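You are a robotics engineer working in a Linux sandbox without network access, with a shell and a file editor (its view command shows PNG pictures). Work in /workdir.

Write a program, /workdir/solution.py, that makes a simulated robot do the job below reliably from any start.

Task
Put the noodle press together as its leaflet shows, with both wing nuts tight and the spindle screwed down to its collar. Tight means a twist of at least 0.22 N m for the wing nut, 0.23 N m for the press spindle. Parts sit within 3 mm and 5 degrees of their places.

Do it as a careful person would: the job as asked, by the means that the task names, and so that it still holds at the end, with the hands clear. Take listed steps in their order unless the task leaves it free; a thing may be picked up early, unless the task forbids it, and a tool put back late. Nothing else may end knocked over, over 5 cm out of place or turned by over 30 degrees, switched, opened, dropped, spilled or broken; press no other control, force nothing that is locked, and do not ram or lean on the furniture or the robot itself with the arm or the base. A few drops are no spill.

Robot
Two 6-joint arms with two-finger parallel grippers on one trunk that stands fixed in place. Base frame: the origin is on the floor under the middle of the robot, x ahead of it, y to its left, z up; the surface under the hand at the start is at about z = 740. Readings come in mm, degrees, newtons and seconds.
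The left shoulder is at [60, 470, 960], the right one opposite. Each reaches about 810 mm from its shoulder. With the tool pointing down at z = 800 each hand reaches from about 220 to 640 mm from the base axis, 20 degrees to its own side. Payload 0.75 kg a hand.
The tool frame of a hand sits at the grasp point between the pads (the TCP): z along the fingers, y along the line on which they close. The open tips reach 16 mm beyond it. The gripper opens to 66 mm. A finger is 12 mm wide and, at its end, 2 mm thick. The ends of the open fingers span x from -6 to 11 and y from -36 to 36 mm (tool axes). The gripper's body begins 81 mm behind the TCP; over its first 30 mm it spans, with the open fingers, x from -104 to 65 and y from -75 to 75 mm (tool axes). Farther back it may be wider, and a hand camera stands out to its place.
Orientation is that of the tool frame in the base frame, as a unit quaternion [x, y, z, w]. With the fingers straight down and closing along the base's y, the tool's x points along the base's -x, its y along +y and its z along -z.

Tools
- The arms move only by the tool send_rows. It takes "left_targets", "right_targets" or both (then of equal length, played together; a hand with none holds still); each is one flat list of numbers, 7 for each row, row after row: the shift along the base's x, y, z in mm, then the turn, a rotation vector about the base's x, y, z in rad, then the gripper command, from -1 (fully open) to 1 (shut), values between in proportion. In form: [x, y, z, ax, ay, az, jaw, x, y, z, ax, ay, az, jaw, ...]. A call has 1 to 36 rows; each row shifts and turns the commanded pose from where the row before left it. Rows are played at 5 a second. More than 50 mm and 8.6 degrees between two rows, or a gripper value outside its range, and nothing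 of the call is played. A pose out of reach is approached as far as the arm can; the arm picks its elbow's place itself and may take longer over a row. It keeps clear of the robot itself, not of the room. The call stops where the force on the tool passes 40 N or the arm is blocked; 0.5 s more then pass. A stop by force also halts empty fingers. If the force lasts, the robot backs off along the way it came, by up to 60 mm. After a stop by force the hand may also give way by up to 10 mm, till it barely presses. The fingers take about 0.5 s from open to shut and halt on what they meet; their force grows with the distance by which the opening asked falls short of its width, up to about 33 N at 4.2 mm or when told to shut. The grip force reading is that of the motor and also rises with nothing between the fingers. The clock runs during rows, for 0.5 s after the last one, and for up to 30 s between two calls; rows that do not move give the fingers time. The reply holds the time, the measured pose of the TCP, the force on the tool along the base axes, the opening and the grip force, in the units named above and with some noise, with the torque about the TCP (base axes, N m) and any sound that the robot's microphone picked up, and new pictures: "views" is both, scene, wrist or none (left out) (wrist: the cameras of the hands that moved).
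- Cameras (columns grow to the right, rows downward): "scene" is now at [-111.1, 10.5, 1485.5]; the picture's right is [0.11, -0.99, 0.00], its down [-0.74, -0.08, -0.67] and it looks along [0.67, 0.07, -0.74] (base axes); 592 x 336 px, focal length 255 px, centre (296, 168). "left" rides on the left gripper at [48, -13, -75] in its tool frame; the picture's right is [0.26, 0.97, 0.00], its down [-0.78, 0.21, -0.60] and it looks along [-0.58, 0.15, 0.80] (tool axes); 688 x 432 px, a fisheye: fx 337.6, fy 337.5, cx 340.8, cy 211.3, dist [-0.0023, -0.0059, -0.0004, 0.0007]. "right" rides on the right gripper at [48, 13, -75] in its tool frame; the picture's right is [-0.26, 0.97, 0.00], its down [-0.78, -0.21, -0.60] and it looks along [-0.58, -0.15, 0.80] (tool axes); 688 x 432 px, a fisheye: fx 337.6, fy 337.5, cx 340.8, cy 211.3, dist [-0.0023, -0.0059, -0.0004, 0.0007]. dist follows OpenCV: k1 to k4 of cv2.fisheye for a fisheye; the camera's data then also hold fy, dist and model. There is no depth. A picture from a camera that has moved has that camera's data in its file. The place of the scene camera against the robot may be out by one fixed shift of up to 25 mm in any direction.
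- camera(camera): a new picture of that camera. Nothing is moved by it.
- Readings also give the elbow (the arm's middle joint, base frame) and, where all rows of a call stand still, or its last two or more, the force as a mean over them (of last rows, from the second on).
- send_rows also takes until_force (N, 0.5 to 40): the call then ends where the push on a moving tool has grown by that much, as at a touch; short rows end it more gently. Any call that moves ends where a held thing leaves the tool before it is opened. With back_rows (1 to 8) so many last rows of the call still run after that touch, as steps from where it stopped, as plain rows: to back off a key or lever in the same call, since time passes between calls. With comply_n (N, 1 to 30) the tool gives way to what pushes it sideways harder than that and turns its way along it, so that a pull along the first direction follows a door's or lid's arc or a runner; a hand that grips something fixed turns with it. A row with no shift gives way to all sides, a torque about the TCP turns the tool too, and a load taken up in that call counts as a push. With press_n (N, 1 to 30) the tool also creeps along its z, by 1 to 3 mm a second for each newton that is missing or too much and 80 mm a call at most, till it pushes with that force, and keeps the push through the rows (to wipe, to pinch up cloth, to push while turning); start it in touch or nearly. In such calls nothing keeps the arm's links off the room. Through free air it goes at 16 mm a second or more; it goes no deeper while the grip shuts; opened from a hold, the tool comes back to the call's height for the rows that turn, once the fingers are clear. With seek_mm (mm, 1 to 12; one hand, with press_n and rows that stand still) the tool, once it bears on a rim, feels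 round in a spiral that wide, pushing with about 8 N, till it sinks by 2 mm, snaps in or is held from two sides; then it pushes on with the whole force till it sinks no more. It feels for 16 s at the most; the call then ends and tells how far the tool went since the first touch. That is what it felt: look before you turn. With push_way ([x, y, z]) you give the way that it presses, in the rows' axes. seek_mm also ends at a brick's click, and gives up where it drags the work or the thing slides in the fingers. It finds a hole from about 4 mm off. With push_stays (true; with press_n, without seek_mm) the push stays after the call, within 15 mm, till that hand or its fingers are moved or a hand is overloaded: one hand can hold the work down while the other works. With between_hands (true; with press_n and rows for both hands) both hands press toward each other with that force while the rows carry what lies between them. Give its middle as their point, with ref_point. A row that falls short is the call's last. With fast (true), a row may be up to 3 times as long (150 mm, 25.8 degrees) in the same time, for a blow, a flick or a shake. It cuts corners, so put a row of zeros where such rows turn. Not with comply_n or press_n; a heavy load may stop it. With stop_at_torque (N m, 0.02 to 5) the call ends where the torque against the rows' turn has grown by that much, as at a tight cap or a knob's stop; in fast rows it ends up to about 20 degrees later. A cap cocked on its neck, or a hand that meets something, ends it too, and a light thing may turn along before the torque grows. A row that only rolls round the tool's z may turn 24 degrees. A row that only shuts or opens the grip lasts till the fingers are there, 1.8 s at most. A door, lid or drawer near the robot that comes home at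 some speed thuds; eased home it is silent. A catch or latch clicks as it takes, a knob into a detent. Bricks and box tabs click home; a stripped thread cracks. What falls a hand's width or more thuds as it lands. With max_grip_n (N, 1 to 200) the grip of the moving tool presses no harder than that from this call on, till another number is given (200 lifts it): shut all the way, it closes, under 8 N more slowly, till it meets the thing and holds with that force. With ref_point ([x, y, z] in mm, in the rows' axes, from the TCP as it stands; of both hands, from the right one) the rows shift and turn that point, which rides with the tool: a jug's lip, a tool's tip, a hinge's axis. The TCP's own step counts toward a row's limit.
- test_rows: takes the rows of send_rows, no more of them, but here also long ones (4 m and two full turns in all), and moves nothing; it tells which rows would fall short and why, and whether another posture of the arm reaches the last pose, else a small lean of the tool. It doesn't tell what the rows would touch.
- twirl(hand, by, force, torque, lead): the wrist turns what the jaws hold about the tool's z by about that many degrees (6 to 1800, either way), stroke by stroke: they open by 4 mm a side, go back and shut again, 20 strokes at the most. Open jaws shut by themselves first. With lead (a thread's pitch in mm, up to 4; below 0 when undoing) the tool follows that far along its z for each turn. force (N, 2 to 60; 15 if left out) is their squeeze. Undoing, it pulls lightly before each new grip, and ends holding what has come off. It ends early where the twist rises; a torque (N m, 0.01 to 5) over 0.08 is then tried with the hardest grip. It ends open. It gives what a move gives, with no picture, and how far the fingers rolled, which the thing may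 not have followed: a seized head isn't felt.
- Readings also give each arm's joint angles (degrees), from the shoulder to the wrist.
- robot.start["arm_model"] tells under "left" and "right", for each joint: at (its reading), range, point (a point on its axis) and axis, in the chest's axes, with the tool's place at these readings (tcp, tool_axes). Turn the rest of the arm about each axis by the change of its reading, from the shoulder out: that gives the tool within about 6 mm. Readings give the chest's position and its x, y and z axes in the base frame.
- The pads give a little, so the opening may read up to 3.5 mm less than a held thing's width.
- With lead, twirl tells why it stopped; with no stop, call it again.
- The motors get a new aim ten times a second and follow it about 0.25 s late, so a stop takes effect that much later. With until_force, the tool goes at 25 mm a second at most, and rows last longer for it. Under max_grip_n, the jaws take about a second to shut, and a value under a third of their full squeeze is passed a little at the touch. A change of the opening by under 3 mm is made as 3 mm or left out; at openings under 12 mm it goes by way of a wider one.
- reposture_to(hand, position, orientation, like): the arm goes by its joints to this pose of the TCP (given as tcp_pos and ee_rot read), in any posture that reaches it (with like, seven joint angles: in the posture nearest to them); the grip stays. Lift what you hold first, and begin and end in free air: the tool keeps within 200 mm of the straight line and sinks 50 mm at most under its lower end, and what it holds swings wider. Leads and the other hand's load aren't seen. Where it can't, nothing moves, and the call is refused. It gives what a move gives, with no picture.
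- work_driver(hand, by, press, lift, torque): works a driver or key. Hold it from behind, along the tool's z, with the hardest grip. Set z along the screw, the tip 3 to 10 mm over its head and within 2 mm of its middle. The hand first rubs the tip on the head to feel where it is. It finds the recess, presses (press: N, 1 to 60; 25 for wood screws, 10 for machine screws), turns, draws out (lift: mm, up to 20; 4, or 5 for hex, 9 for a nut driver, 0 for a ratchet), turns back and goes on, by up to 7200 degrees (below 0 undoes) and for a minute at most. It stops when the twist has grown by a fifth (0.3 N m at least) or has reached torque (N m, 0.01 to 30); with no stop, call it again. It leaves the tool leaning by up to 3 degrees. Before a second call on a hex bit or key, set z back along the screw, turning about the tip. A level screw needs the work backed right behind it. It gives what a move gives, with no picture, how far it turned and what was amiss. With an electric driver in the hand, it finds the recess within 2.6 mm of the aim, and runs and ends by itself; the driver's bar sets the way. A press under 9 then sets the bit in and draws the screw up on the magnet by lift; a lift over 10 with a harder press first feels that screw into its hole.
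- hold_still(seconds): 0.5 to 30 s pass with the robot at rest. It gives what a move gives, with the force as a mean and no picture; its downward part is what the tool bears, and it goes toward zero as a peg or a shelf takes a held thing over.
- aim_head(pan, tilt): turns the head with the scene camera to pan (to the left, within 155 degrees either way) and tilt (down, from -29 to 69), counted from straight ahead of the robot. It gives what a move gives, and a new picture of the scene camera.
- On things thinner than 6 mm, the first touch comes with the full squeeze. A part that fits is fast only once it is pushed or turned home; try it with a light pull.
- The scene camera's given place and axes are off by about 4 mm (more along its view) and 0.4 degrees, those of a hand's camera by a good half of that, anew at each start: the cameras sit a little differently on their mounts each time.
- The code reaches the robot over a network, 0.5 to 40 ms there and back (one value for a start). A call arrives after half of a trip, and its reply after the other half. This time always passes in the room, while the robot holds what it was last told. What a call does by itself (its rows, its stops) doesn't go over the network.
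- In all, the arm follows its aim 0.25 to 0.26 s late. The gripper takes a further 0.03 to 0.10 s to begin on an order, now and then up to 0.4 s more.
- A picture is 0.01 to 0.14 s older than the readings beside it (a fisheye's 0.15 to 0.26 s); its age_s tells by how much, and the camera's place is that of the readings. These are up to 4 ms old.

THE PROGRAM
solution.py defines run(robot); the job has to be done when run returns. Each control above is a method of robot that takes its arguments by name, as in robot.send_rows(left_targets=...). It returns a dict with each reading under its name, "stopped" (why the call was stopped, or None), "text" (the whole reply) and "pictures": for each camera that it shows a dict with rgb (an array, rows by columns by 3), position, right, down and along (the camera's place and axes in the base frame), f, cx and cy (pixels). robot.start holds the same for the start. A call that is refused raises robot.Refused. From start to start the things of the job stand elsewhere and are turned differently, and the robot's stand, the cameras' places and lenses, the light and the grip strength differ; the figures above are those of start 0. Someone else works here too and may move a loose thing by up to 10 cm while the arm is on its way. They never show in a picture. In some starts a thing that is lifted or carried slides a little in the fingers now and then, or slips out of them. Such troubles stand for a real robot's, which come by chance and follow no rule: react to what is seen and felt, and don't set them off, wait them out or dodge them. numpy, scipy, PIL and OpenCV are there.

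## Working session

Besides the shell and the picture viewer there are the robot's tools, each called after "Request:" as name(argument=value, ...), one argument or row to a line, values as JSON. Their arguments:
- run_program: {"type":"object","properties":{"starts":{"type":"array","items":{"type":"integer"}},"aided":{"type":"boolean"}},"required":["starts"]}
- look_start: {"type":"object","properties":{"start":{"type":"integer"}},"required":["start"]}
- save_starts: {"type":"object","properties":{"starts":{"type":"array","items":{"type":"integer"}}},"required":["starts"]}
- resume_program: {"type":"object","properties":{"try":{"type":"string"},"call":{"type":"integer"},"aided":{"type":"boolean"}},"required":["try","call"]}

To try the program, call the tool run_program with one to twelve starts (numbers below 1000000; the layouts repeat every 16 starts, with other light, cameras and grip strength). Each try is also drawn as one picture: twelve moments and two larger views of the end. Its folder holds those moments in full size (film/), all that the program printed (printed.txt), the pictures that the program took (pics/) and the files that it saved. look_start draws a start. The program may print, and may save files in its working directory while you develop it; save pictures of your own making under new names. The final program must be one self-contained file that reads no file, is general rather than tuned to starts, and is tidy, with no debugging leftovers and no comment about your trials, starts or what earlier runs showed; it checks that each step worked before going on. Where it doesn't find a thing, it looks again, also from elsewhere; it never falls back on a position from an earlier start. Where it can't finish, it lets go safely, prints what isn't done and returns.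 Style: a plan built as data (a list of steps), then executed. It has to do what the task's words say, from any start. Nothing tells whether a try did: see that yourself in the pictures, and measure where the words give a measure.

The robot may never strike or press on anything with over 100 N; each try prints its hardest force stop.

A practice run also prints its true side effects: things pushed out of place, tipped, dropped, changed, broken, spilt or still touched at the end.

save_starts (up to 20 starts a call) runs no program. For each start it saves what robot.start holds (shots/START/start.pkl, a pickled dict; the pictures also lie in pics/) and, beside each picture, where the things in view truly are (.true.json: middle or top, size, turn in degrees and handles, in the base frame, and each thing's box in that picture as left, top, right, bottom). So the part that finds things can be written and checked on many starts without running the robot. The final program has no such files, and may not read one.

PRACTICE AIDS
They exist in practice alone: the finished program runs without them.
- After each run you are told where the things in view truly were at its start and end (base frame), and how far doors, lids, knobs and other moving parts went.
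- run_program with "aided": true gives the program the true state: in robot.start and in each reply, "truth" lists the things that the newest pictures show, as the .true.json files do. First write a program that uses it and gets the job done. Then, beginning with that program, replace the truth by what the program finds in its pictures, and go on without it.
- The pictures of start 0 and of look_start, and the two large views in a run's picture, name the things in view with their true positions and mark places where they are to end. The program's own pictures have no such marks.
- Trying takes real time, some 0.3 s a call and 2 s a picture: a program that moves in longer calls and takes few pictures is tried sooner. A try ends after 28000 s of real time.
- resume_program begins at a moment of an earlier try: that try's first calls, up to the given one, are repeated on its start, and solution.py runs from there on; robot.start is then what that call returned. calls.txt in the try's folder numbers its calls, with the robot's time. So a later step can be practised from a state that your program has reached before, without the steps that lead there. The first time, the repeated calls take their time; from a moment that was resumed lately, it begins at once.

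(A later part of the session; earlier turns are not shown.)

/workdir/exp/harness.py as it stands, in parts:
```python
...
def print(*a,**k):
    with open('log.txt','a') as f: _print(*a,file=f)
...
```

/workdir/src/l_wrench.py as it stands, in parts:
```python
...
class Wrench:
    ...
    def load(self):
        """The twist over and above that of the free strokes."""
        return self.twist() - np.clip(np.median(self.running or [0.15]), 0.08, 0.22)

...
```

```bash
cd /workdir; cat > t49.py <<'E'
import pickle,collections
o=pickle.load(open('reg_old.pkl','rb')); n=pickle.load(open('reg_new.pkl','rb'))
print(len(o),len(n))
m=min(len(o),len(n))
for nm,R in (('old',o[:m]),('new',n[:m])):
    C=collections.defaultdict(lambda:[0,0,0,0,0])
    for tag,run,ns,kd,fits in R:
        c=C[(tag,kd)]; c[0]+=1
        c[1]+=any(f[4] and f[0]<6 for f in fits)
        c[2]+=any(f[4] and f[0]>15 for f in fits)
        c[3]+=bool(fits) and fits[0][4] and fits[0][0]<6
        c[4]+=bool(fits) and fits[0][4] and fits[0][0]>15
    print(nm)
    for k in sorted(C): print('  ',k,'n,TP,FP,firstTP,firstFP',[int(x) for x in C[k]])
for a,b in zip(o,n):
    assert a[:4]==b[:4]
    fa=[f for f in a[4] if f[4] and f[0]>6]; fb=[f for f in b[4] if f[4] and f[0]>6]
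    ta=any(f[4] and f[0]<6 for f in a[4]); tb=any(f[4] and f[0]<6 for f in b[4])
    if fa or fb or ta!=tb:
        r=lambda F:[tuple(round(float(x),2) for x in f) for f in F[:3]]
        print(a[:4]); print('   old',r(a[4])); print('   new',r(b[4]))
E
python3 t49.py
```

```text
123 118
old
   ('exFalse', 'die') n,TP,FP,firstTP,firstFP [2, 0, 0, 0, 0]
   ('exFalse', 'nut') n,TP,FP,firstTP,firstFP [16, 5, 0, 5, 0]
   ('exFalse', 'piston') n,TP,FP,firstTP,firstFP [8, 1, 1, 1, 1]
   ('exTrue', 'die') n,TP,FP,firstTP,firstFP [23, 21, 1, 21, 0]
   ('exTrue', 'nut') n,TP,FP,firstTP,firstFP [29, 29, 0, 29, 0]
   ('exTrue', 'piston') n,TP,FP,firstTP,firstFP [16, 14, 1, 14, 0]
   ('survey', 'die') n,TP,FP,firstTP,firstFP [8, 8, 0, 8, 0]
   ('survey', 'nut') n,TP,FP,firstTP,firstFP [8, 7, 0, 7, 0]
   ('survey', 'rack') n,TP,FP,firstTP,firstFP [8, 8, 3, 8, 0]
new
   ('exFalse', 'die') n,TP,FP,firstTP,firstFP [2, 0, 0, 0, 0]
   ('exFalse', 'nut') n,TP,FP,firstTP,firstFP [16, 5, 0, 5, 0]
   ('exFalse', 'piston') n,TP,FP,firstTP,firstFP [8, 1, 2, 1, 1]
   ('exTrue', 'die') n,TP,FP,firstTP,firstFP [23, 21, 1, 21, 0]
   ('exTrue', 'nut') n,TP,FP,firstTP,firstFP [29, 29, 0, 29, 0]
   ('exTrue', 'piston') n,TP,FP,firstTP,firstFP [16, 14, 1, 14, 0]
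   ('survey', 'die') n,TP,FP,firstTP,firstFP [8, 8, 0, 8, 0]
   ('survey', 'nut') n,TP,FP,firstTP,firstFP [8, 8, 0, 7, 0]
   ('survey', 'rack') n,TP,FP,firstTP,firstFP [8, 8, 7, 8, 0]
('exTrue', '039_start32', [127, 130], 'die')
   old [(1.72, 0.62, 379.02, 0.93, 1.0), (1.7, 0.62, 378.46, 0.91, 1.0), (1.7, 0.62, 378.04, 0.91, 1.0)]
   new [(1.51, 0.69, 419.72, 1.0, 1.0), (1.51, 0.69, 417.36, 0.99, 1.0), (1.52, 0.69, 417.43, 0.99, 1.0)]
('exFalse', '039_start32', [794, 796], 'piston')
   old [(245.88, 0.4, 59.44, 0.99, 1.0), (286.79, 0.25, 39.65, 0.77, 0.0), (296.63, 0.11, 21.3, 0.92, 0.0)]
   new [(245.88, 0.4, 59.44, 0.99, 1.0)]
('exTrue', '040_start32', [86, 89], 'die')
   old [(2.78, 0.6, 410.52, 0.99, 1.0), (2.76, 0.6, 410.33, 0.99, 1.0), (2.73, 0.6, 410.18, 0.99, 1.0)]
   new [(2.07, 0.64, 444.18, 0.99, 1.0), (2.08, 0.64, 443.81, 0.99, 1.0), (2.06, 0.64, 443.66, 0.99, 1.0)]
('exFalse', '040_start32', [25, 28], 'nut')
   old [(69.8, 0.32, 41.25, 0.76, 0.0), (69.87, 0.21, 29.16, 0.83, 0.0), (67.3, 0.17, 28.52, 0.78, 0.0)]
   new [(10.48, 0.45, 49.94, 0.92, 1.0), (69.2, 0.34, 46.57, 0.88, 0.0), (107.02, 0.3, 40.32, 0.85, 0.0)]
('exTrue', '041_start49', [128, 131], 'die')
   old [(1.14, 0.6, 410.78, 0.99, 1.0), (1.14, 0.6, 410.63, 0.99, 1.0), (1.14, 0.6, 410.4, 0.99, 1.0)]
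   new [(1.13, 0.61, 417.26, 0.99, 1.0), (1.13, 0.61, 417.07, 0.99, 1.0), (7.05, 0.62, 346.03, 1.0, 1.0)]
('exTrue', '041_start57', [687, 689], 'nut')
   old [(1.01, 0.61, 184.97, 1.0, 1.0), (1.48, 0.6, 180.04, 0.99, 1.0), (1.46, 0.6, 179.46, 0.99, 1.0)]
   new [(1.48, 0.6, 178.95, 1.0, 1.0), (1.48, 0.6, 178.62, 1.0, 1.0), (1.48, 0.6, 178.36, 1.0, 1.0)]
('exTrue', '041_start57', [392, 394], 'piston')
   old [(1.33, 0.53, 117.88, 0.94, 1.0), (1.28, 0.53, 117.77, 0.95, 1.0), (1.25, 0.53, 117.75, 0.94, 1.0)]
   new [(1.32, 0.53, 116.94, 0.94, 1.0), (1.25, 0.53, 116.91, 0.93, 1.0), (1.27, 0.53, 116.81, 0.95, 1.0)]
('exTrue', '041_start59', [145, 147], 'die')
   old [(1.61, 0.48, 333.86, 0.99, 1.0), (1.58, 0.47, 330.01, 0.98, 1.0), (2.74, 0.34, 188.87, 0.99, 1.0)]
   new [(1.54, 0.62, 432.38, 0.99, 1.0), (1.55, 0.62, 431.1, 0.99, 1.0), (1.55, 0.62, 430.91, 0.99, 1.0)]
('exFalse', '041_start59', [259, 261], 'piston')
   old [(202.92, 0.8, 68.58, 0.01, 0.0), (218.38, 0.52, 42.26, 0.01, 0.0)]
   new [(202.92, 0.79, 68.32, 0.01, 0.0), (218.38, 0.52, 42.26, 0.01, 0.0), (257.14, 0.47, 41.67, 0.68, 1.0)]
('exTrue', '043_start65', [75, 78], 'die')
   old [(1.29, 0.59, 424.05, 0.99, 1.0), (1.26, 0.59, 424.37, 1.0, 1.0), (1.26, 0.59, 423.36, 0.99, 1.0)]
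   new [(1.25, 0.59, 425.75, 1.0, 1.0), (1.24, 0.59, 424.56, 0.99, 1.0), (1.24, 0.59, 424.23, 0.99, 1.0)]
('exTrue', '043_start74', [75, 77], 'die')
   old [(1.99, 0.55, 214.58, 0.99, 1.0), (1.99, 0.55, 213.83, 0.99, 1.0), (2.03, 0.54, 212.77, 0.99, 1.0)]
   new [(1.99, 0.55, 213.94, 1.0, 1.0), (1.86, 0.55, 212.88, 1.0, 1.0), (1.92, 0.55, 212.7, 0.99, 1.0)]
('exTrue', '043_start77', [138, 140], 'die')
   old [(2.27, 0.62, 251.6, 0.87, 1.0), (2.31, 0.62, 251.12, 0.87, 1.0), (9.95, 0.41, 197.93, 0.91, 1.0)]
   new [(2.49, 0.69, 276.78, 0.99, 1.0), (2.41, 0.68, 275.04, 0.99, 1.0), (9.99, 0.47, 225.62, 0.99, 1.0)]
('exTrue', '043_start77', [146, 148], 'die')
   old [(2.01, 0.68, 271.93, 0.89, 1.0), (2.0, 0.67, 270.74, 0.89, 1.0), (10.02, 0.49, 239.5, 0.92, 1.0)]
   new [(1.92, 0.74, 299.51, 1.0, 1.0), (1.9, 0.74, 299.21, 1.0, 1.0), (10.0, 0.54, 265.65, 0.99, 1.0)]
('survey', '050_start82', [11, 13, 16, 19, 21, 23], 'die')
   old [(1.74, 0.55, 299.0, 0.99, 1.0), (1.77, 0.55, 298.33, 0.99, 1.0), (1.69, 0.55, 298.41, 0.99, 1.0)]
   new [(1.65, 0.62, 333.66, 0.99, 1.0), (1.72, 0.62, 332.64, 0.99, 1.0), (1.74, 0.62, 332.37, 0.99, 1.0)]
('survey', '050_start82', [11, 13, 16, 19, 21, 23], 'rack')
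   old [(2.07, 0.53, 473.53, 0.85, 1.0), (2.1, 0.53, 473.11, 0.85, 1.0), (2.13, 0.53, 472.42, 0.85, 1.0)]
   new [(2.01, 0.6, 535.1, 0.95, 1.0), (2.02, 0.6, 534.1, 0.95, 1.0), (2.03, 0.6, 534.34, 0.95, 1.0)]
('survey', '050_start86', [11, 13, 16, 19, 21, 23], 'nut')
   old [(486.17, 0.3, 28.83, 0.43, 0.0), (93.63, 0.21, 8.93, 0.66, 0.0), (113.99, 0.21, 44.85, 0.99, 0.0)]
   new [(124.89, 0.32, 53.26, 0.92, 0.0), (1.94, 0.31, 37.83, 0.9, 1.0), (113.64, 0.3, 57.06, 1.0, 0.0)]
('survey', '050_start86', [11, 13, 16, 19, 21, 23], 'die')
   old [(2.88, 0.55, 191.61, 0.98, 1.0), (2.91, 0.54, 188.59, 0.98, 1.0), (2.89, 0.54, 188.5, 0.98, 1.0)]
   new [(3.09, 0.6, 209.87, 0.99, 1.0), (3.16, 0.6, 208.02, 0.99, 1.0), (2.98, 0.6, 207.52, 0.99, 1.0)]
('survey', '050_start86', [11, 13, 16, 19, 21, 23], 'rack')
   old [(2.3, 0.48, 374.6, 0.81, 1.0), (2.31, 0.48, 374.53, 0.8, 1.0), (2.47, 0.48, 374.1, 0.81, 1.0)]
   new [(2.44, 0.64, 494.77, 0.96, 1.0), (2.44, 0.64, 494.2, 0.96, 1.0), (2.36, 0.64, 493.0, 0.96, 1.0)]
('survey', '050_start89', [11, 13, 16, 19, 21, 23], 'rack')
   old [(1.05, 0.51, 391.57, 0.85, 1.0), (1.08, 0.51, 390.77, 0.85, 1.0), (1.06, 0.51, 391.02, 0.85, 1.0)]
   new [(1.11, 0.66, 505.94, 0.96, 1.0), (1.12, 0.66, 505.43, 0.96, 1.0), (1.11, 0.66, 505.23, 0.96, 1.0)]
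('exTrue', '050_start93', [99, 102], 'die')
   old [(2.2, 0.67, 466.08, 0.99, 1.0), (2.21, 0.67, 465.19, 0.99, 1.0), (2.2, 0.67, 464.89, 0.99, 1.0)]
   new [(2.12, 0.7, 483.3, 0.99, 1.0), (2.14, 0.7, 481.47, 1.0, 1.0), (2.12, 0.7, 481.96, 0.99, 1.0)]
('survey', '050_start93', [11, 13, 15, 18, 20, 22], 'rack')
   old [(1.92, 0.48, 326.09, 0.81, 1.0), (1.89, 0.48, 325.59, 0.81, 1.0), (1.89, 0.48, 325.56, 0.81, 1.0)]
   new [(2.09, 0.6, 410.3, 0.92, 1.0), (2.08, 0.6, 410.11, 0.92, 1.0), (1.98, 0.6, 409.89, 0.92, 1.0)]
('survey', '050_start94', [11, 13, 16, 19, 21, 23], 'rack')
   old [(1.51, 0.55, 492.09, 0.88, 1.0), (1.51, 0.55, 492.01, 0.88, 1.0), (1.56, 0.55, 491.63, 0.88, 1.0)]
   new [(1.64, 0.65, 581.67, 0.96, 1.0), (1.64, 0.65, 581.16, 0.96, 1.0), (1.65, 0.65, 580.93, 0.96, 1.0)]
('exTrue', '051_start100', [92, 94], 'die')
   old [(1.88, 0.64, 426.77, 1.0, 1.0), (1.87, 0.64, 426.45, 1.0, 1.0), (1.87, 0.64, 425.19, 0.99, 1.0)]
   new [(1.93, 0.66, 437.11, 0.99, 1.0), (1.92, 0.65, 436.83, 1.0, 1.0), (1.92, 0.65, 435.98, 1.0, 1.0)]
('exTrue', '051_start100', [67, 69], 'die')
   old [(1.57, 0.55, 360.5, 0.98, 1.0), (1.66, 0.54, 355.18, 0.98, 1.0), (1.6, 0.54, 354.32, 0.99, 1.0)]
   new [(1.63, 0.66, 440.69, 0.98, 1.0), (1.64, 0.66, 439.83, 0.99, 1.0), (1.64, 0.66, 438.93, 0.99, 1.0)]
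('survey', '051_start100', [11, 13, 15, 18, 20, 22], 'rack')
   old [(0.95, 0.51, 342.86, 0.82, 1.0), (0.97, 0.51, 342.75, 0.82, 1.0), (1.0, 0.51, 342.78, 0.82, 1.0)]
   new [(0.97, 0.58, 389.95, 0.96, 1.0), (0.93, 0.57, 390.27, 0.96, 1.0), (0.96, 0.57, 390.12, 0.96, 1.0)]
('exTrue', '051_start107', [79, 81], 'die')
   old [(2.14, 0.57, 406.76, 0.9, 1.0), (2.13, 0.57, 405.05, 0.91, 1.0), (2.23, 0.57, 403.58, 0.9, 1.0)]
   new [(1.85, 0.65, 463.29, 0.99, 1.0), (1.88, 0.65, 463.28, 0.99, 1.0), (1.85, 0.65, 462.25, 0.99, 1.0)]
('survey', '051_start107', [11, 13, 16, 19, 21, 23], 'die')
   old [(1.38, 0.6, 221.45, 0.99, 1.0), (1.43, 0.59, 221.03, 0.98, 1.0), (1.46, 0.59, 219.42, 0.98, 1.0)]
   new [(1.37, 0.61, 227.71, 0.99, 1.0), (1.37, 0.61, 227.36, 0.99, 1.0), (1.42, 0.61, 226.41, 0.99, 1.0)]
('survey', '051_start107', [11, 13, 16, 19, 21, 23], 'rack')
   old [(1.81, 0.55, 455.49, 0.85, 1.0), (1.81, 0.55, 455.49, 0.85, 1.0), (1.78, 0.55, 454.94, 0.85, 1.0)]
   new [(1.86, 0.63, 517.42, 0.95, 1.0), (1.8, 0.63, 517.39, 0.95, 1.0), (1.79, 0.63, 517.37, 0.95, 1.0)]
```

```bash
cd /workdir; cat > t50.py <<'E'
import pickle,collections
n=pickle.load(open('reg_new.pkl','rb'))
print(len(n))
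for kd0 in ('piston','nut','die'):
    T=[];F=[]
    for tag,run,ns,kd,fits in n:
        if kd!=kd0 or tag=='survey': continue
        t=[f for f in fits if f[0]<6]; f=[f for f in fits if f[0]>15]
        if t: T.append(tuple(round(float(x),2) for x in max(t,key=lambda f:f[2])[1:]))
        F+= [tuple(round(float(x),2) for x in g) for g in f if g[4] or (g[1]>0.3 and g[2]>70)]
    print(kd0,'true',sorted(T,key=lambda t:t[1])); print(kd0,'false',F)
E
python3 t50.py; sed -n 55,90p src/d_vision.py; sed -n 200,230p src/d_vision.py; cat src/j_search.py
```

```text
118
piston true [(0.66, 115.83, 0.84, 1.0), (0.53, 116.94, 0.94, 1.0), (0.52, 129.34, 0.98, 1.0), (0.47, 157.54, 0.73, 1.0), (0.6, 174.1, 0.95, 1.0), (0.62, 193.18, 0.86, 1.0), (0.65, 201.52, 0.99, 1.0), (0.65, 204.17, 0.98, 1.0), (0.62, 204.29, 0.78, 1.0), (0.69, 206.33, 0.97, 1.0), (0.66, 211.27, 0.93, 1.0), (0.66, 214.55, 0.96, 1.0), (0.71, 215.25, 0.97, 1.0), (0.7, 228.17, 0.97, 1.0), (0.73, 230.93, 1.0, 1.0)]
piston false [(245.88, 0.4, 59.44, 0.99, 1.0), (201.4, 0.71, 72.15, 0.56, 1.0), (257.14, 0.47, 41.67, 0.68, 1.0)]
nut true [(0.49, 72.01, 0.98, 1.0), (0.51, 92.0, 0.87, 1.0), (0.53, 105.64, 0.99, 1.0), (0.54, 123.74, 0.99, 1.0), (0.61, 145.87, 0.99, 1.0), (0.57, 152.44, 1.0, 1.0), (0.52, 153.87, 0.99, 1.0), (0.56, 157.15, 0.99, 1.0), (0.52, 158.83, 0.99, 1.0), (0.57, 159.75, 0.99, 1.0), (0.55, 160.52, 0.99, 1.0), (0.5, 161.31, 0.99, 1.0), (0.57, 162.98, 0.99, 1.0), (0.5, 163.05, 0.99, 1.0), (0.57, 163.19, 1.0, 1.0), (0.53, 163.38, 1.0, 1.0), (0.6, 164.5, 0.99, 1.0), (0.61, 166.78, 0.99, 1.0), (0.56, 176.43, 0.99, 1.0), (0.6, 178.95, 1.0, 1.0), (0.59, 179.82, 1.0, 1.0), (0.57, 182.49, 0.99, 1.0), (0.61, 184.32, 1.0, 1.0), (0.55, 186.88, 0.98, 1.0), (0.58, 192.11, 0.99, 1.0), (0.63, 193.31, 0.99, 1.0), (0.62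, 194.74, 0.99, 1.0), (0.65, 198.72, 1.0, 1.0), (0.58, 199.55, 0.98, 1.0), (0.6, 199.64, 0.99, 1.0), (0.65, 200.69, 1.0, 1.0), (0.64, 202.29, 0.99, 1.0), (0.64, 202.48, 0.99, 1.0), (0.63, 203.38, 0.99, 1.0)]
nut false [(433.33, 0.33, 70.6, 0.41, 0.0)]
die true [(0.55, 213.94, 1.0, 1.0), (0.69, 276.78, 0.99, 1.0), (0.74, 299.51, 1.0, 1.0), (0.62, 388.94, 0.99, 1.0), (0.53, 389.1, 1.0, 1.0), (0.58, 401.52, 1.0, 1.0), (0.61, 417.26, 0.99, 1.0), (0.69, 419.72, 1.0, 1.0), (0.59, 425.75, 1.0, 1.0), (0.6, 431.69, 0.99, 1.0), (0.62, 432.38, 0.99, 1.0), (0.66, 437.11, 0.99, 1.0), (0.7, 439.26, 0.99, 1.0), (0.66, 440.69, 0.98, 1.0), (0.64, 444.18, 0.99, 1.0), (0.65, 452.36, 1.0, 1.0), (0.65, 463.29, 0.99, 1.0), (0.63, 468.53, 1.0, 1.0), (0.7, 483.3, 0.99, 1.0), (0.7, 508.85, 0.99, 1.0), (0.7, 510.36, 1.0, 1.0)]
die false [(363.84, 0.33, 58.86, 0.83, 1.0)]
            theta = bent / self._bend(theta)
        return np.c_[unit(xy) * np.sin(theta)[:, None], np.cos(theta)] @ self.pose[:3, :3].T

    def inside(self, uv, border=4):
        ok = np.all((uv > border) & (uv < self.size - 1 - border), -1)
        return ok if self.dist is None else ok & (np.linalg.norm(uv - self.middle, axis=-1) < 1.02 * self.focal[0] - border)

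    def likeness(self):
        """For each pixel and each colour of the kit, how well they agree (0 to 1)."""
        if "likeness" not in self._cache:
            coarse = self.rgb[::4, ::4].reshape(-1, 3)
            level = coarse.mean(1)
            plain = coarse[(level > 60) & (level < 225) & (np.ptp(coarse, axis=1) < 0.4 * level)]
            cast = np.median(plain / plain.mean(1, keepdims=True), 0) if len(plain) > 200 else np.ones(3)
            bright = max(np.percentile(level, 60), 120)
            r, g, b = cv2.split(cv2.GaussianBlur(self.rgb, (0, 0), 0.7) / cast.astype(np.float32))
            level = np.maximum(r, g) + 20
            red = ramp((r - np.maximum(g, b)) / level, 0.15, 0.3) * ramp((g - b) / (np.abs(r - b) + 1), 0.45, 0.3)
            yellow = ramp((np.minimum(r, g) - b) / np.minimum(level, 120), 0.12, 0.25) * (1 - red)  # brass pales in bright light
            grey = 1 - np.maximum(red, yellow)
            black = ramp(np.maximum(r, g) / bright, 0.92, 0.55)
            white = grey * ramp(np.minimum(r, b), 70, 150)
            self._cache["likeness"] = np.dstack([np.ones_like(r), grey, red, yellow, black, white]).astype(np.float32)
        return self._cache["likeness"]

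    def patches(self, colour, blur):
        """How much of a colour there is round each pixel."""
        if (colour, blur) not in self._cache:
            self._cache[colour, blur] = cv2.GaussianBlur(self.likeness()[..., colour], (0, 0), blur)
        return self._cache[colour, blur]

    def fields(self, blur):
        """Blurred maps for the coarse search: edge direction, and the slopes of redness and yellowness."""
        if blur not in self._cache:
            if "edges" not in self._cache:
                self._cache["edges"] = edge_field(self.rgb)
        return self.frame @ twist(self.spread @ self.z) @ inv(self.frame)

    @property
    def pose(self):
        return self.motion @ self.bodies[0][1]

    @property
    def share(self):
        """The share of the expected edges that were found."""
        return self.support / (self.expected + 5)

    def fill(self):
        """How much of the first body is in sight and has its colour, in the view that shows it best. Glare on brass counts little."""
        shape, shares = self.bodies[0][0], []
        points = apply(self.pose, np.random.default_rng(0).uniform(shape.corners.min(0), shape.corners.max(0), (400, 3)))
        for view in self.views:
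            uv, rays = view.project(points), unit(points - view.pose[:3, 3])
            depth, colour = view.cast([(shape, self.pose)], rays)
            shown = view.inside(uv) & (depth < view.cast([*self.others, *view.blockers], rays)[0])
            column, row = np.rint(uv[shown]).astype(int).T
            agrees = view.likeness()[row, column, colour[shown]]
            glare = (1 - agrees) * ramp(view.rgb[row, column, 0], 205, 230) * (colour[shown] == YELLOW)
            shares.append(agrees.sum() / (np.isfinite(depth).sum() + 1 - 0.7 * glare.sum()))
        return max(shares)

    def edges(self, step=3.0):
        motion = self.motion
        bodies = [(shape, motion @ T) for shape, T in self.bodies]
        found = [Edges(view, bodies, self.others, step) for view in self.views]
        frame = pose(apply(motion, self.frame[:3, 3]), self.frame[:3, :3])
        return [(e, e.motion(frame) @ self.spread) for e in found if len(e)]


# ------------------------------------------------------------ finding things
def yawed(turns, step, period=360):
    return [rot(Z, yaw) @ R for R in turns for yaw in np.arange(0, period, step)]


LIES = {  # the ways in which each kind of thing may lie
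    "base": yawed([UPRIGHT], 10, 180), "rack": yawed([UPRIGHT], 10),
    "cradle": yawed([UPRIGHT, rot(Y, 90)], 10, 180), "bar": yawed([UPRIGHT, rot(Y, 90)], 10, 180),
    "die": [UPRIGHT, OVER] + yawed([rot(X, 22)], 45),
    "barrel": [UPRIGHT] + yawed([ON_SIDE], 15, 180), "piston": [UPRIGHT] + yawed([ON_SIDE], 15, 180),
    "sleeve": [UPRIGHT] + yawed([ON_SIDE], 12, 180), "spindle": yawed([rot(Y, 93)], 15) + yawed([UPRIGHT, OVER], 20, 180),
    "nut": yawed([UPRIGHT], 20, 180) + yawed([ON_SIDE @ rot(Z, roll) for roll in (-15, 15)], 20)}


def propped_lies(name):
    """The ways in which a part may lean on other things after a fall."""
    rolls = range(0, 180, 36) if handling(name).turns == 2 else [0]
    return yawed([rot(X, tilt) @ rot(Z, roll) for tilt in range(20, 180, 24) for roll in rolls], 24)


def merit(fit):
    return fit.support - 0.3 * fit.expected


def sightings(view, shape, turns, level, floor, others, count=4):
    """The likeliest poses of a shape in a view, with their blur in mm. It lies on a floor at about this level."""
    eye, colour = view.pose[:3, 3], shape.colour
    scale = view.focal[0] / (1.2 * max(eye[2] - level, 100))
    blur = min((2, 4, 8), key=lambda b: abs(np.log(20 * b / (shape.radius * scale))))
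    tile = min(30 * blur, 72)
    pixels = np.stack(np.meshgrid(*(np.arange(tile / 2, size + tile / 4, tile) for size in view.size)), -1).reshape(-1, 2)
    steps = np.linspace(-tile / 2, tile / 2, 1 + int(tile / 1.4 / blur))
    grid = np.stack(np.meshgrid(steps, steps), -1).reshape(-1, 2)
    found = []
    for pixel in pixels:
        rays = view.rays(np.vstack([pixel, pixel + grid]))
        if rays[:, 2].max() > -0.25:
            continue
        places = eye + rays * (level + shape.centre[2] / 2 - eye[2]) / rays[:, 2:]
        heights = floor(places[1:])
        usable = np.isfinite(heights) & view.inside(pixel + grid)
        if colour in (RED, YELLOW):
            usable &= sample(view.patches(colour, 3 * blur), (pixel + grid)[None])[0] > 0.1
        if not usable.any():
            continue
        middle = np.r_[places[1:][usable, :2].mean(0), heights[usable].max()]
        moves = np.c_[places[1:, :2], heights][usable] - middle
        for R in turns:
            T = resting(shape, R, middle)
            edges = Edges(view, [(shape, T)], others, 1.5 * blur)
            if len(edges) > 8:
                shifts = np.tensordot(moves, edges.motion(pose(middle))[..., :3], (1, 2))
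                score = (edges.coarse_scores(shifts, blur) - 0.2 * edges.weight.sum()) * blur
                found.append((score.max(), shifted(T, moves[score.argmax()])))
    chosen = []
    for _, T in sorted(found, key=lambda f: -f[0])[:20 * count]:
        near = [np.linalg.norm(apply(T, shape.centre) - apply(C, shape.centre)) < 0.5 * shape.radius for C in chosen]
        if sum(near) < 2 and len(chosen) < count:
            chosen.append(T)
    return [(T, blur / scale) for T in chosen]


def fit_near(views, shape, T, spread, others, tries=2):
    return Fit(views, [(shape, T)], pose(apply(T, shape.centre)), spread, others).search(tries)


def gaps_to(bodies, points):
    return np.min([body.distance(apply(inv(T), points), hollow=True) for body, T in bodies] or [np.inf], 0)


def hunt(views, name, floors, others, askew=0.1, lies=None):
    """Fits of a thing that lies somewhere in the views, best first. With askew = 1 it may be propped up on something."""
    shape, fits = shape_of(name), []
    for view, floor in product(views, floors):
        for T, blur in sightings(view, shape, lies or LIES[kind_of(name)], *floor, others):
            spread = spread_of((blur + 3 * askew, blur + 3 * askew, 6 * askew), np.array([0, 0, 4]) + askew * min(12, 400 / shape.radius))
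            fit = fit_near([view], shape, T, spread, others)
            if fit.share > 0.25 and np.mean(gaps_to(others, apply(fit.pose, shape.inner[:200])) < 1) < 0.5:
                fits.append(fit_near(views, shape, fit.pose, spread, others))
    return sorted(fits, key=merit, reverse=True)


def grounded(shape, T, supports):
    """A fitted pose, levelled if it nearly is, and let down (or up) onto what is just under it."""
    for axis in T[:3, :3].T:
        if np.hypot(*axis[:2]) * shape.radius < 2.5:
            T = about(apply(T, shape.centre), align(axis, np.sign(axis[2]) * Z)) @ T
            break
    points = apply(T, shape.samples[shape.samples[:, 7] == 0, :3] if shape.solids[0][0] == "drum" else shape.corners)
    for rise in np.arange(-6, 8, 0.25):
        if gaps_to(supports, points + rise * Z).min() > 0:
            return shifted(T, rise * Z) if rise > -6 else T
    return T


def seat_mark(views, T):
    """How plainly the views show the round, bluish steel seat on top of a piston at T. Below 0, that end is seen to be bare."""
    circle, marks = spins(24)[:, :3, 0], []
    centres = np.array([[(x, y, 58)] for x in range(-4, 5) for y in range(-4, 5)])
    for view in views:
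        to_eye = view.pose[:3, 3] - apply(T, 58 * Z)
        if unit(to_eye) @ T[:3, 2] > 0.45 and np.linalg.norm(to_eye) < 280 and view.inside(view.project(apply(T, 58 * Z)), 20):
            inner, outer = (sample(view.rgb, view.project(apply(T, centres + radius * circle))) for radius in (6, 9.5))
            step = np.median(np.log((outer + 5) / (inner + 5)), 1)
            mark = np.max(step[:, 0] - step[:, 2] + 0.3 * np.abs(step.mean(1))) - 0.028
            marks.append(max(mark, 0) if np.median(outer.max(-1)) > 240 else mark)  # glare may hide it
    return max(marks, default=0.0)
```

```bash
cd /workdir; cat src/k_move.py src/m_plan.py
```

```text
# ---------------------------------------------------- taking and setting down
def resting_spread(mm, degrees):
    """How far off a part that rests on the bench may be."""
    return spread_of((mm, mm, 0.4), (0.4, 0.4, degrees))


def headroom(name, part, tool):
    """How far a tool has to rise for its fingertips to be over the part."""
    return apply(part, shape_of(name).corners)[:, 2].max() - apply(tool, PAD)[2] + 15


def rise_by(rig, hand, height):
    rig.arms[hand].relax()
    return rig.glide(hand, shifted(rig.tool(hand), height * Z), 10.0)


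def push_down(rig, hand, depth):
    """Sends a hand further down in steps. If it meets something, it is left bearing lightly on that, so that the fingers can slide."""
    start, height, free = rig.belief.tool(hand, rig.arms[hand].aim), rig.tool(hand)[2, 3], rig.reply[hand + "_contact_force"][2]
    for down in np.linspace(0, depth, 1 + int(np.ceil(depth / 5)))[1:]:
        rig.glide(hand, shifted(start, -down * Z), 3.0, still=3, touching=True)
        push = rig.reply[hand + "_contact_force"][2] - free
        if push > 6:
            break
    if push > 3.5:
        down -= np.clip(down + rig.tool(hand)[2, 3] - height, 0, down) * (1 - 2.5 / push)
        path = rig.belief.joints(hand, np.array([shifted(start, (rise - down) * Z) for rise in (3, 3, 1.5, 0)]))
        rig.play(hand, path, still=3, touching=True)


def descend(rig, hand, goal):
    """Lowers a hand to a pose. If friction leaves it short, it is sent further, for as long as it follows."""
    rig.glide(hand, goal, 6.0, still=3, touching=True)
    before, short = np.inf, rig.tool(hand)[2, 3] - goal[2, 3]
    while 2.5 < short < before - 1:
        push_down(rig, hand, min(short, 5))
        before, short = short, rig.tool(hand)[2, 3] - goal[2, 3]


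def shut_on(rig, plan):
    """Shuts the fingers. True if they hold the part as planned.

    A nut is held lightly, and a little harder only if its wings or its hub lie square between the pads: else it would shoot out.
    """
    arm, width, fits = rig.arms[plan.hand], plan.grasp["width"], plan.grasp["fits"]
    if kind_of(plan.name) != "nut":
        rig.fingers(plan.hand, 0, pushing=not fits)
    else:
        rig.fingers(plan.hand, 0, pushing=fits, force=6)
        if fits and arm.width < width - 0.5:
            return False
        if fits or arm.width < 17:
            rig.fingers(plan.hand, 0, pushing=fits, force=12)
    return abs(arm.width - width) < 5 if fits else arm.width > 1.5


def take(rig, plan):
    """Grips a part as planned."""
    name, hand, arm, sink = plan.name, plan.hand, rig.arms[plan.hand], handling(plan.name).sink
    held = inv(rig.where(name)) @ plan.start @ plan.grasp["tool"]

    def target(rise):
        return shifted(rig.where(name) @ held, rise * Z)

    def refind():  # a long part that has been pushed along its length still shows many of its edges
        return rig.see(rig.look(hand, "board"), name, share=0.48 if handling(name).span else 0.27)

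    above = headroom(name, rig.where(name), target(0))
    arm.opening = plan.grasp["opening"]
    go(rig, hand, target(above + 30), [target(0)])
    rig.belief.loosen(name, "pose", resting_spread(3, 4))
    seen, lead = refind(), np.zeros(3)
    for _ in range(3):
        rig.glide(hand, target(above + 2))
        if not (refind() or seen):
            raise Lost("the %s is not where it was" % name)
        rig.settle(hand, target(above - 3), 1.5, 4)
        descend(rig, hand, shifted(target(1 + sink / 3), lead))
        off = difference(rig.tool(hand), target(1 + sink / 3))[:3]
        if np.linalg.norm((off * [1, 1, 0.5]) @ target(0)[:3, :3] * [1, 0.6, 1]) < 2.5:
            break
        seen, lead = False, lead - np.clip(off, -4, 4) * [0.6, 0.6, 0]
        rig.belief.loosen(name, "pose", resting_spread(2, 3))
    if sink:
        push_down(rig, hand, 1 + 4 * sink / 3)
    if not shut_on(rig, plan):
        rig.misses.append((hand, target(0)))
        rig.fingers(hand, plan.grasp["opening"])
        rise_by(rig, hand, above + 20)
        raise Lost("the fingers missed the " + name)
    grip = inv(rig.tool(hand)) @ rig.where(name) @ held @ inv(plan.grasp["tool"])
    off = untwist(pose(-PAD) @ grip @ plan.grasp["tool"] @ pose(PAD)) * [1, 0, 1, 0, 1, 0]
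    arm.held, arm.held_width = name, arm.width
    rig.belief.put(name, hand, pose(PAD) @ twist(off) @ pose(-PAD) @ inv(plan.grasp["tool"]),
                   spread_of((1.5, 0.4, 1.5), (4, 4, 4) if kind_of(name) == "nut" else (2, 4, 2)), PAD)


def pick_up(rig, plan):
    """Takes a part and lifts it. An outstretched arm sags so far under a heavy one that it has to be sent up twice."""
    name, hand, lift = plan.name, plan.hand, lift_for(rig, plan.name)
    take(rig, plan)
    height = rig.tool(hand)[2, 3]
    rise_by(rig, hand, lift + 5)
    if rig.tool(hand)[2, 3] < height + lift / 2 and rig.reply[hand + "_contact_force"][2] > -18:
        rise_by(rig, hand, height + lift + 5 - rig.tool(hand)[2, 3])
    if rig.tool(hand)[2, 3] < height + lift / 3:
        let_go(rig, plan, None, rig.where(name), resting_spread(4, 8))
        raise Setback("the %s doesn't come free" % name)


def check_grip(rig, hand, *names):
    """Looks at the part in a hand, which may have slid in the fingers. True if it was seen."""
    name = rig.arms[hand].held
    before = rig.belief.part(name, "pose").copy()
    rig.belief.loosen(name, "pose", spread_of((1, 0.1, 1), (0.5, 2, 0.5)))
    view = rig.look(hand, name, *names)
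    if not view.found[name]:
        rig.belief.loosen(name, "pose", spread_of((6, 1, 6), (4, 14, 4)))
        rig.see(view, name)
    slid = rig.belief.part(name, "pose") - before
    rig.belief.loosen(name, "pose", 0.6 * slid[:, None])  # from so near, one view may mislead
    return view.found[name]


def grasp_of(rig, hand):
    """The grasp that a hand really has, as an array of one."""
    tool, width = inv(rig.grip(hand)), rig.arms[hand].width
    return np.array([(tool, tool, 0, width, min(width + 14, FULL_OPENING), True)], GRASP)


def let_go(rig, plan, carrier, T, spread):
    """Opens the fingers and lifts them off the part, which is then believed to be at T on the carrier."""
    hand, arm = plan.hand, rig.arms[plan.hand]
    above = headroom(plan.name, rig.where(plan.name), rig.tool(hand))
    arm.held = None
    rig.belief.put(plan.name, carrier, T, spread)
    rig.fingers(hand, arm.width + 13)
    rise_by(rig, hand, max(above, plan.retreat) + 10)


def set_down(rig, plan):
    """Puts the held part down at its stop-over."""
    name, hand = plan.name, plan.hand
    tool = plan.end @ plan.grasp["tool"]
    go(rig, hand, shifted(tool, 40 * Z), [tool], 30.0)
    check_grip(rig, hand, "board")
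    level = plan.end @ inv(rig.grip(hand))
    if np.isfinite(strain(rig.belief.joints(hand, level))) and angle_between(level[:3, 2], tool[:3, 2]) < 15:
        tool = level
    tips = [(PAD[0], side * rig.arms[hand].width / 2, 16) for side in (1, -1)]
    tool = shifted(tool, (BOARD_TOP - apply(tool, np.vstack([apply(rig.grip(hand), shape_of(name).corners), tips]))[:, 2].min()) * Z)
    rig.glide(hand, shifted(tool, 10 * Z), 10.0, touching=True)
    rig.glide(hand, shifted(tool, -3 * Z), 3.0, touching=True)
    let_go(rig, plan, None, plan.end, resting_spread(4, 8))


def put_away(rig, hand):
    """Puts down what a hand holds, wherever that is easiest: so that it rests steadily, or else as it hangs."""
    name, grasp, plans = rig.arms[hand].held, grasp_of(rig, hand), []
    lowest = max(apply(rig.grip(hand), shape_of(name).corners)[:, 2].max(), 17)
    for rests, steady in stop_overs(rig, name):
        alike = (rests[:, None] @ handling(name).likes).reshape(-1, 4, 4)
        hanging = pose(np.r_[apply(rests[0], shape_of(name).centre)[:2], BOARD_TOP + lowest], STRAIGHT_DOWN) @ spins(12) @ rig.grip(hand)
        for ends, extra in ((alike, 0 if steady else 3), (hanging, 4)):
            costs = ease(rig, hand, pose(6 * Z) @ ends, grasp, (40, 0), rig.keep_out + rig.bodies([name]))[-1, :, 0]
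            plans.append(Carry(costs.min() + extra, name, hand, None, grasp[0], ends[costs.argmin()]))
    plans = [plan for plan in plans if np.isfinite(plan.cost)]
    if not plans:
        raise Setback("there is no place to put the %s down" % name)
    set_down(rig, min(plans, key=lambda plan: plan.cost))


# -------------------------------------------------------------------- fitting
LEDGE = 192.0  # where the rods widen, under their threads
SUPPORTS = {"die": "cradle", "barrel": "die", "piston": "barrel", "spindle": "bar"}
THREADED = ("nut", "spindle")


def off_axis(rig):
    """The barrel's shift from the axis of the press."""
    return (rig.middle("barrel") - seat_of(rig, "barrel")[:3, 3]) * [1, 1, 0]


class Fitting:
    """Brings a held part to its seat, while the other hand looks on."""

    def __init__(self, rig, plan):
        self.rig, self.plan, self.name, self.hand = rig, plan, plan.name, plan.hand
        self.how = handling(plan.name)
        self.support = SUPPORTS.get(kind_of(plan.name), "base")
        self.seen = [self.name] + [self.support] * (self.support != "base")
        self.end = inv(rig.where("base")) @ plan.end
        self.onlooker = other(plan.hand)

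    def seat(self, x=None):
        """The seat, centred on what bears the part."""
        base = self.rig.where("base", x)
        off = apply(inv(base) @ self.rig.where(self.support, x), shape_of(self.support).centre) * [1, 1, 0]
        return base @ shifted(self.end, off)

    def target(self, rise):
        return shifted(self.seat(), rise * Z) @ inv(self.rig.grip(self.hand))

    def offset(self, x=None):
        return inv(self.seat(x)) @ self.rig.where(self.name, x)

    def rise(self):
        return self.offset()[2, 3]

    def beside(self):
        """How far the part, or an end of it, is off its way in."""
        off = self.offset()
        return np.hypot(*off[:2, 3]) + abs(rotvec(off)[2]) * self.how.span

    def doubt(self):
        """How unsure it is how the part lies over its seat: in mm, and in which direction."""
        covariance = self.rig.belief.doubt(self.offset)
        sizes, axes = np.linalg.eigh(covariance[:2, :2] + np.diag([covariance[5, 5] * self.how.span ** 2, 0]))
        return np.sqrt(sizes[1]), self.rig.where(self.name)[:3, :2] @ axes[:, 1]

    def hover(self):
        """Holds the part over its seat for both hands to look at. If it has slid far in the fingers, the way in is planned anew."""
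        rig, hand, plan = self.rig, self.hand, self.plan
        go(rig, hand, self.target(self.how.entry + 18), [self.target(plan.fall)], 30.0)
        if not check_grip(rig, hand, *self.seen[1:]):
            raise Setback("the %s has slid in the fingers" % self.name)
        self.survey()
        slid, start = untwist(rig.grip(hand) @ plan.grasp["tool"]), self.target(self.how.entry)
        askew = angle_between(rig.reachable(hand, start)[:3, 2], start[:3, 2])
        if np.linalg.norm(slid[:3]) > 9 or np.degrees(np.linalg.norm(slid[3:])) > 12 or askew > 3:
            plan.grasp = grasp_of(rig, hand)[0]
            falls, ends, costs = putting_costs(rig, hand, self.name, plan.grasp[None], rig.keep_out + rig.bodies([self.name]))
            if not np.isfinite(costs.min()):
                raise Setback("the %s can't be fitted as it is held now" % self.name)
            f, e, _ = np.unravel_index(costs.argmin(), costs.shape)
            plan.fall, self.end = falls[f], inv(rig.where("base")) @ ends[e]
            self.hover()

    def survey(self):
        """Has the other hand look at part and seat, each time across the direction that is least sure."""
        rig = self.rig
        way = rig.belief.joints(self.hand, np.array([self.target(rise) for rise in np.linspace(self.plan.fall, self.how.entry + 35, 5)]))
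        avoid = [body for q in way for body in rig.arm_bodies(self.hand, q)]
        point, direction = self.seat()[:3, 3] + (self.how.entry + 6) * Z, self.doubt()[1]
        if kind_of(self.name) == "nut":  # a finger could hide all of it
            point = apply(rig.where(self.name), 5 * Z)
        for _ in range(3):
            posture = vantage(rig, self.onlooker, point, self.how.elevations[0], 130 + self.how.span / 2, direction, self.seen, avoid=avoid)
            view = self.refind(look_from(rig, self.onlooker, posture, *self.seen))
            size, direction = self.doubt() if view.found[self.name] else (np.inf, point - view.pose[:3, 3])
            if size < 0.5:
                break

    def refind(self, view):
        """If the part isn't where it should be in a view, looks whether it shows plainly farther off."""
        belief = self.rig.belief
        if not view.found[self.name]:
            doubts = belief.P.copy()
            belief.loosen(self.name, "pose", spread_of((4, 3, 4), (3, 10, 3)))
            if not self.rig.see(view, self.name, share=0.5):
                belief.P = doubts
        return view

    def line_up(self):
        for _ in range(3):
            self.rig.settle(self.hand, self.target(self.how.entry + 5), 0.8, 4)
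            self.refind(self.rig.look(self.onlooker, *self.seen))
            if self.beside() < 1.1:
                break

    def watch(self):
        """Looks at the part after a push, which may have moved it in the fingers."""
        self.rig.belief.loosen(self.name, "pose", spread_of((0.7, 0.1, 0.7), (0.5, 2, 0.5)))
        self.rig.jolted(0.4)
        self.refind(self.rig.look(self.onlooker, *self.seen))

    def enter(self, feeling):
        """Tries to start the part into its seat, straight or by feeling round for it. True if it went in, at both ends."""
        rig, hand, how = self.rig, self.hand, self.how
        if feeling:
            rig.send(hand, rig.arms[hand].rows([rig.arms[hand].aim] * 2), press_n=2, seek_mm=4, push_way=[0, 0, -1])
        else:
            rig.glide(hand, self.target(how.entry - how.start), 3.0, touching=True)
        self.watch()
        return self.rise() + how.span * abs(self.offset()[2, 1]) < how.entry - (2 if how.span else 4)

    def lower(self):
        """Slides the part down to where it is let go: in short steps, so that a catch isn't forced but stirred free.

        False if the part has come off its way.
        """
        rig, hand, fall, catches = self.rig, self.hand, self.plan.fall, 0
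        ledge = LEDGE - self.end[2, 3] if self.support == "base" else -np.inf
        enough = fall + (6 if fall else 2.5)
        while self.rise() > enough and catches < 8:
            near_ledge = -8 < self.rise() - ledge < 10
            rise = max(self.rise() - (6 if near_ledge else 18), fall - 3, ledge - 4 if self.rise() > ledge + 2 else -np.inf)
            if not rig.glide(hand, self.target(rise), 5.0, touching=True):
                break
            if self.rise() > max(rise + (2.5 if near_ledge or rise < 0 else 6), enough):
                catches += 1
                if self.how.span or catches % 3 == 0:
                    self.watch()
                    if self.beside() > 12:
                        return False
                    if not self.how.span or angle_between(self.offset()[:3, 2], Z) > 2.5:
                        rig.glide(hand, self.target(self.rise()), 3.0, touching=True)
                rig.stir(hand, 3, min(1 + catches, 4), self.how.span / 700)
        return True

    def centre(self):
        """Swirls the part round the press's axis. That draws all that lies loose under it to the middle of its play."""
        rig = self.rig
        for _ in range(3):
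            rig.swirl(self.hand, shifted(rig.where("base") @ self.end, (self.plan.fall + 1) * Z) @ inv(rig.grip(self.hand)))
            rig.belief.put(self.support, "base", pose(SEATS[self.support]), resting_spread(1, 0.3))
            rig.look(self.onlooker, "barrel")
            if np.linalg.norm(off_axis(rig)) < 0.9:
                break

    def run(self):
        rig = self.rig
        for attempt in range(6):
            self.hover()
            self.line_up()
            if self.enter(feeling=attempt % 3 == 2) and self.lower():
                break
            rig.glide(self.hand, self.target(self.how.entry + 18), 8.0)
        else:
            raise Setback("the %s won't go in" % self.name)
        if self.name in ("barrel", "piston"):
            self.centre()
        rig.jolted()
        let_go(rig, self.plan, "base", inv(rig.where("base")) @ self.seat(), self.how.play)


def accept_if_seated(rig, name, T):
    """True if a part that was seen at T sits in its seat; the belief then has it on the press."""
    how, offset = handling(name), inv(seat_of(rig, name)) @ T
    beside = np.hypot(*offset[:2, 3]) + how.span * abs(offset[0, 1])
    if beside > 6 or not -13 < offset[2, 3] < 4.5 or angle_between(offset[:3, 2], Z) > 6:
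        return False
    level = pose(offset[:3, 3] * [0, 0, kind_of(name) in THREADED], rot(Z, yaw_of(offset[:3, 0])))
    rig.belief.put(name, "base", pose(SEATS[name]) @ level, how.play)
    return True


def seen_in_seat(rig, name):
    """Looks along the way into a part's seat. True if it is all the way in. The belief has it where it was seen, or not at all."""
    how, shape, views = handling(name), shape_of(name), []
    point = apply(seat_of(rig, name), shape.centre)
    way_in = Shape().drum(25 + how.span, 0, how.entry + shape.corners[:, 2].max(), BLACK), seat_of(rig, name)
    rises, turned, spread = np.arange(0, how.entry + 10, 20), spins(1), spread_of((1.4, 1.4, 7), (2, 2, 0.5))
    if kind_of(name) in THREADED:
        turned, spread = spins(12)[:6], spread_of((1, 1, 7), (2, 2, 10))
    if name == "piston":  # part of the way down, the barrel's rim would pass for its top
        point, rises, spread = point + 25 * Z, np.r_[0, 42:80:7], spread_of((0.8, 0.8, 2.5), (2, 2, 0.5))
    for view in islice(views_of(rig, name, point, how.elevations[1], 130 + shape.radius, [way_in]), 2):
        if name in SUPPORTS:
            rig.see(view, SUPPORTS[name])
        views.append(view)
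        seat, others = seat_of(rig, name), rig.bodies([name])
        best = max((fit_near(views, shape, shifted(seat @ spin, rise * Z), spread, others) for rise in rises for spin in turned), key=merit)
        if best.share > how.shows and merit(best) > 2 and accept_if_seated(rig, name, best.pose):
            return True
    if best.share > how.shows + 0.06 and merit(best) > 10:
        rig.belief.put(name, None, best.pose, spread_of(1, 1))
    else:
        rig.lose(name)
    return False


def rake(rig, name):
    """Draws a part that can't be taken some way toward where it can."""
    ways = [way for hand in HANDS for way in strokes(rig, hand, name) if np.isfinite(way[0])]
    if not ways:
        raise Setback("there is no way to take the " + name)
    _, hand, tools = min(ways, key=lambda way: way[0])
    height = np.ptp(apply(rig.where(name), shape_of(name).corners)[:, 2])
    rig.arms[hand].opening = FULL_OPENING
    go(rig, hand, shifted(tools[0], (height + 10) * Z), tools)
    rig.look(hand, "board", name)
    rig.settle(hand, shifted(tools[0], height * Z), 1.5, 4)
    for tool in tools[[0, -1]]:
        rig.glide(hand, tool, 4.0, still=3, touching=True)
    rig.belief.put(name, None, shifted(rig.where(name), (tools[-1] - tools[0])[:3, 3] / 2), resting_spread(20, 30))
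    rise_by(rig, hand, height + 15)


def carry(rig, plan):
    if not np.isfinite(plan.cost):
        return rake(rig, plan.name)
    pick_up(rig, plan)
    if plan.fall is None:
        set_down(rig, plan)
    else:
        Fitting(rig, plan).run()


def fit(rig, name):
    """Brings a part to its seat, by way of stop-overs if need be, and sees that it sits there."""
    for _ in range(5):
        over_seat = np.linalg.norm((rig.middle(name) - seat_of(rig, name)[:3, 3])[:2]) < 30 and rig.middle(name)[2] > BOARD_TOP + 70
        if over_seat and seen_in_seat(rig, name):
            return
        locate(rig, name)
        if accept_if_seated(rig, name, rig.where(name)):
            return
        carry(rig, plan_carry(rig, name))
    raise Setback("the %s doesn't sit" % name)


def centre_stack(rig):
    """The die, the barrel and the piston each have play, which adds up: sees that they stand on the axis of the press."""
    how = handling("barrel")
    fit(rig, "barrel")
    for allowed in (1.3, 1.5, 1.7):
        rig.belief.loosen("barrel", "pose", resting_spread(2, 0.3))
        for view in islice(views_of(rig, "barrel", rig.middle("barrel"), 30, 150), 2):
            rig.see(view, "barrel")
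        parts, plans = rig.where("barrel") @ spins(how.turns), []
        for hand in HANDS:
            costs = ease(rig, hand, parts, how.grasps, (60, 30, 0), rig.keep_out + rig.bodies(["barrel"]))[-1] + how.grasps["cost"]
            p, k = np.unravel_index(costs.argmin(), costs.shape)
            plans.append(Carry(costs.min(), "barrel", hand, parts[p], how.grasps[k], parts[p], 0))
        plan = min(plans, key=lambda plan: plan.cost)
        if np.linalg.norm(off_axis(rig)) < allowed or not np.isfinite(plan.cost):
            return
        take(rig, plan)
        middle = shifted(rig.tool(plan.hand), Z - off_axis(rig))
        for _ in range(2):
            rig.swirl(plan.hand, middle)
        let_go(rig, plan, "base", pose(SEATS["barrel"]), how.play)


def fetch_early(rig):
    """Moves those parts to a free spot that the hands couldn't take well once the press has grown."""
    order = list(SEATS)
    for count, name in enumerate(order):
        if count and name not in ON_STAND:
            later = rig.keep_out + rig.bodies(order[:count + 1]) + [(shape_of(part), seat_of(rig, part)) for part in order[:count]]
            if easiest(rig, name, later) > easiest(rig, name, rig.keep_out + rig.bodies([name])) + STOP_OVER + 1:
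                locate(rig, name)
                carry(rig, plan_carry(rig, name, later))


def easiest(rig, name, bodies):
    return min(costs.min() for costs in taking_costs(rig, name, bodies)[1].values())


# -------------------------------------------------------------------- the job
PLAN = [
    ("find the press", find_press),
    ("find the parts", survey),
    ("fetch parts that will be hard to reach", fetch_early),
    ("slide the cradle plate down the rods", fit, "cradle"),
    ("set the die in the cradle, cup up", fit, "die"),
    ("stand the barrel in the die", fit, "barrel"),
    ("drop the piston into the barrel, seat up", fit, "piston"),
    ("see that the barrel stands in the middle", centre_stack),
    ("put the first sleeve on its rod", fit, "sleeve left"),
    ("put the second sleeve on its rod", fit, "sleeve right"),
    ("lay the cross bar on the sleeves", fit, "bar"),
    ("screw the first wing nut tight", screw, "nut left"),
    ("screw the second wing nut tight", screw, "nut right"),
    ("screw the spindle down to its collar", screw, "spindle"),
]
TRIES = 8
PATIENCE = 3 * 3600  # s on the robot's clock, after which a step gets only two tries


def stand_clear(rig):
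    """Puts down what the hands hold, and parks them."""
    for hand, arm in rig.arms.items():
        if rig.clearance(hand)(arm.q[None])[0] < 5:
            if not arm.held and arm.opening < 1:
                rig.fingers(hand, 25)
            rise_by(rig, hand, 40)
    for hand, arm in rig.arms.items():
        if arm.held:
            with suppress(Blocked):  # then this arm has to leave first
                park(rig, other(hand))
            put_away(rig, hand)
    with suppress(Blocked):
        park(rig, HANDS[1])
    for hand in HANDS:
        park(rig, hand)


def recover(rig):
    """Starts afresh after a setback, with empty hands and a new look at the press."""
    stand_clear(rig)
    if "base" in rig.belief.anchors:
        rig.jolted(6)
        look_at_base(rig, call_nearer_hand(rig, rig.middle("base")))


def perform(rig, task, action, *arguments):
    """True if a step was done, at the first try or at a later one."""
    for attempt in range(TRIES):
        try:
            if attempt:
                recover(rig)
            action(rig, *arguments)
            return True
        except (Setback, rig.robot.Refused) as setback:
            print("Setback at '%s': %s." % (task, setback))
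            if attempt and rig.reply["clock"] > PATIENCE:
                break
    return False


def run(robot):
    rig = Rig(robot)
    to_do = list(PLAN)
    while to_do and perform(rig, *to_do[0]):
        print("Done: %s." % to_do.pop(0)[0])
    for task, *_ in to_do:
        print("NOT done: %s." % task)
    if not perform(rig, "stand clear", stand_clear):
        print("NOT done: stand clear.")
```

```bash
cd /workdir; kill -- -$(cat /tmp/bash_jobs.1000/e364a5a0bb85/pid) 2>/dev/null; sed -n 1,40p src/h_rig.py; cat ed.py; cat exp/glare.py; grep -n "likeness()" src/*.py
```

```text
# -------------------------------------------------------- the robot, as a rig
FULL_OPENING = 66.0
STRAIGHT_DOWN = rot(Y, 180)


class Setback(Exception):
    """Something didn't go as planned; the step may be tried again."""


class Blocked(Setback):
    """There is no free way."""


class Lost(Setback):
    """A part isn't where it was believed to be."""


class Arm:
    """An arm's readings, and what it was last told.

    aim is where the joints would be if nothing held the hand back. They sag under the arm's weight, and friction
    leaves each of them short by its play; side (-1 to 1) is where in the play it stands. bias is what else is amiss.
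    """
    PLAY = np.radians([0.29, 0.07, 0.37, 0.13, 0.06, 0.37])
    SWING = np.radians([0.7, 1.0, 0.8, 1.0, 0.8, 0.8])  # a turn that surely frees a joint
    MOST_BIAS = np.radians(3.0)
    STIFFNESS = np.array([43, 265, 227, 10, 37, 10.4])  # N m for each radian
    WEIGHT = np.array([0, 13.1, 7.3, 0, 0, 0])  # N at the wrist that the motors leave to each joint's stiffness

    def __init__(self, hand, reply):
        self.hand = hand
        self.q = self.aim = read_joints(hand, reply)
        self.side, self.bias = np.zeros(6), np.zeros(6)
        self.opening, self.width = FULL_OPENING, reply[hand + "_gripper_width"]
        self.held, self.held_width = None, 0.0
        self.lens = View(reply["pictures"][hand])
        self.lens.pose = inv(forward(hand, self.q)) @ self.lens.pose
        self.mounts = [self.lens.pose]  # readings of the camera's pose in the tool frame
def sub(f,a,b):
    f='/workdir/'+(f if '/' in f else 'src/'+f+'.py')
    s=open(f).read(); assert s.count(a)==1,(f,a,s.count(a)); open(f,'w').write(s.replace(a,b))
def main(robot):
    rig=Rig(robot); find_press(rig); survey(rig)
    for n in ('die','die','cradle','bar','barrel','piston','nut left','nut right'):
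        c=DEV['n']
        try: locate(rig,n); say(n,DEV['n']-c,near_truth(rig,n))
        except Setback as e: say(n,e)
    stand_clear(rig)
src/d_vision.py:83:            self._cache[colour, blur] = cv2.GaussianBlur(self.likeness()[..., colour], (0, 0), blur)
src/d_vision.py:95:                soft = cv2.GaussianBlur(self.likeness()[..., colour], (0, 0), blur) * np.float32(2.5 * blur / 8)
src/d_vision.py:170:        likeness = self.view.likeness()[pixel[..., 1], pixel[..., 0]]
src/d_vision.py:220:            agrees = view.likeness()[row, column, colour[shown]]
```

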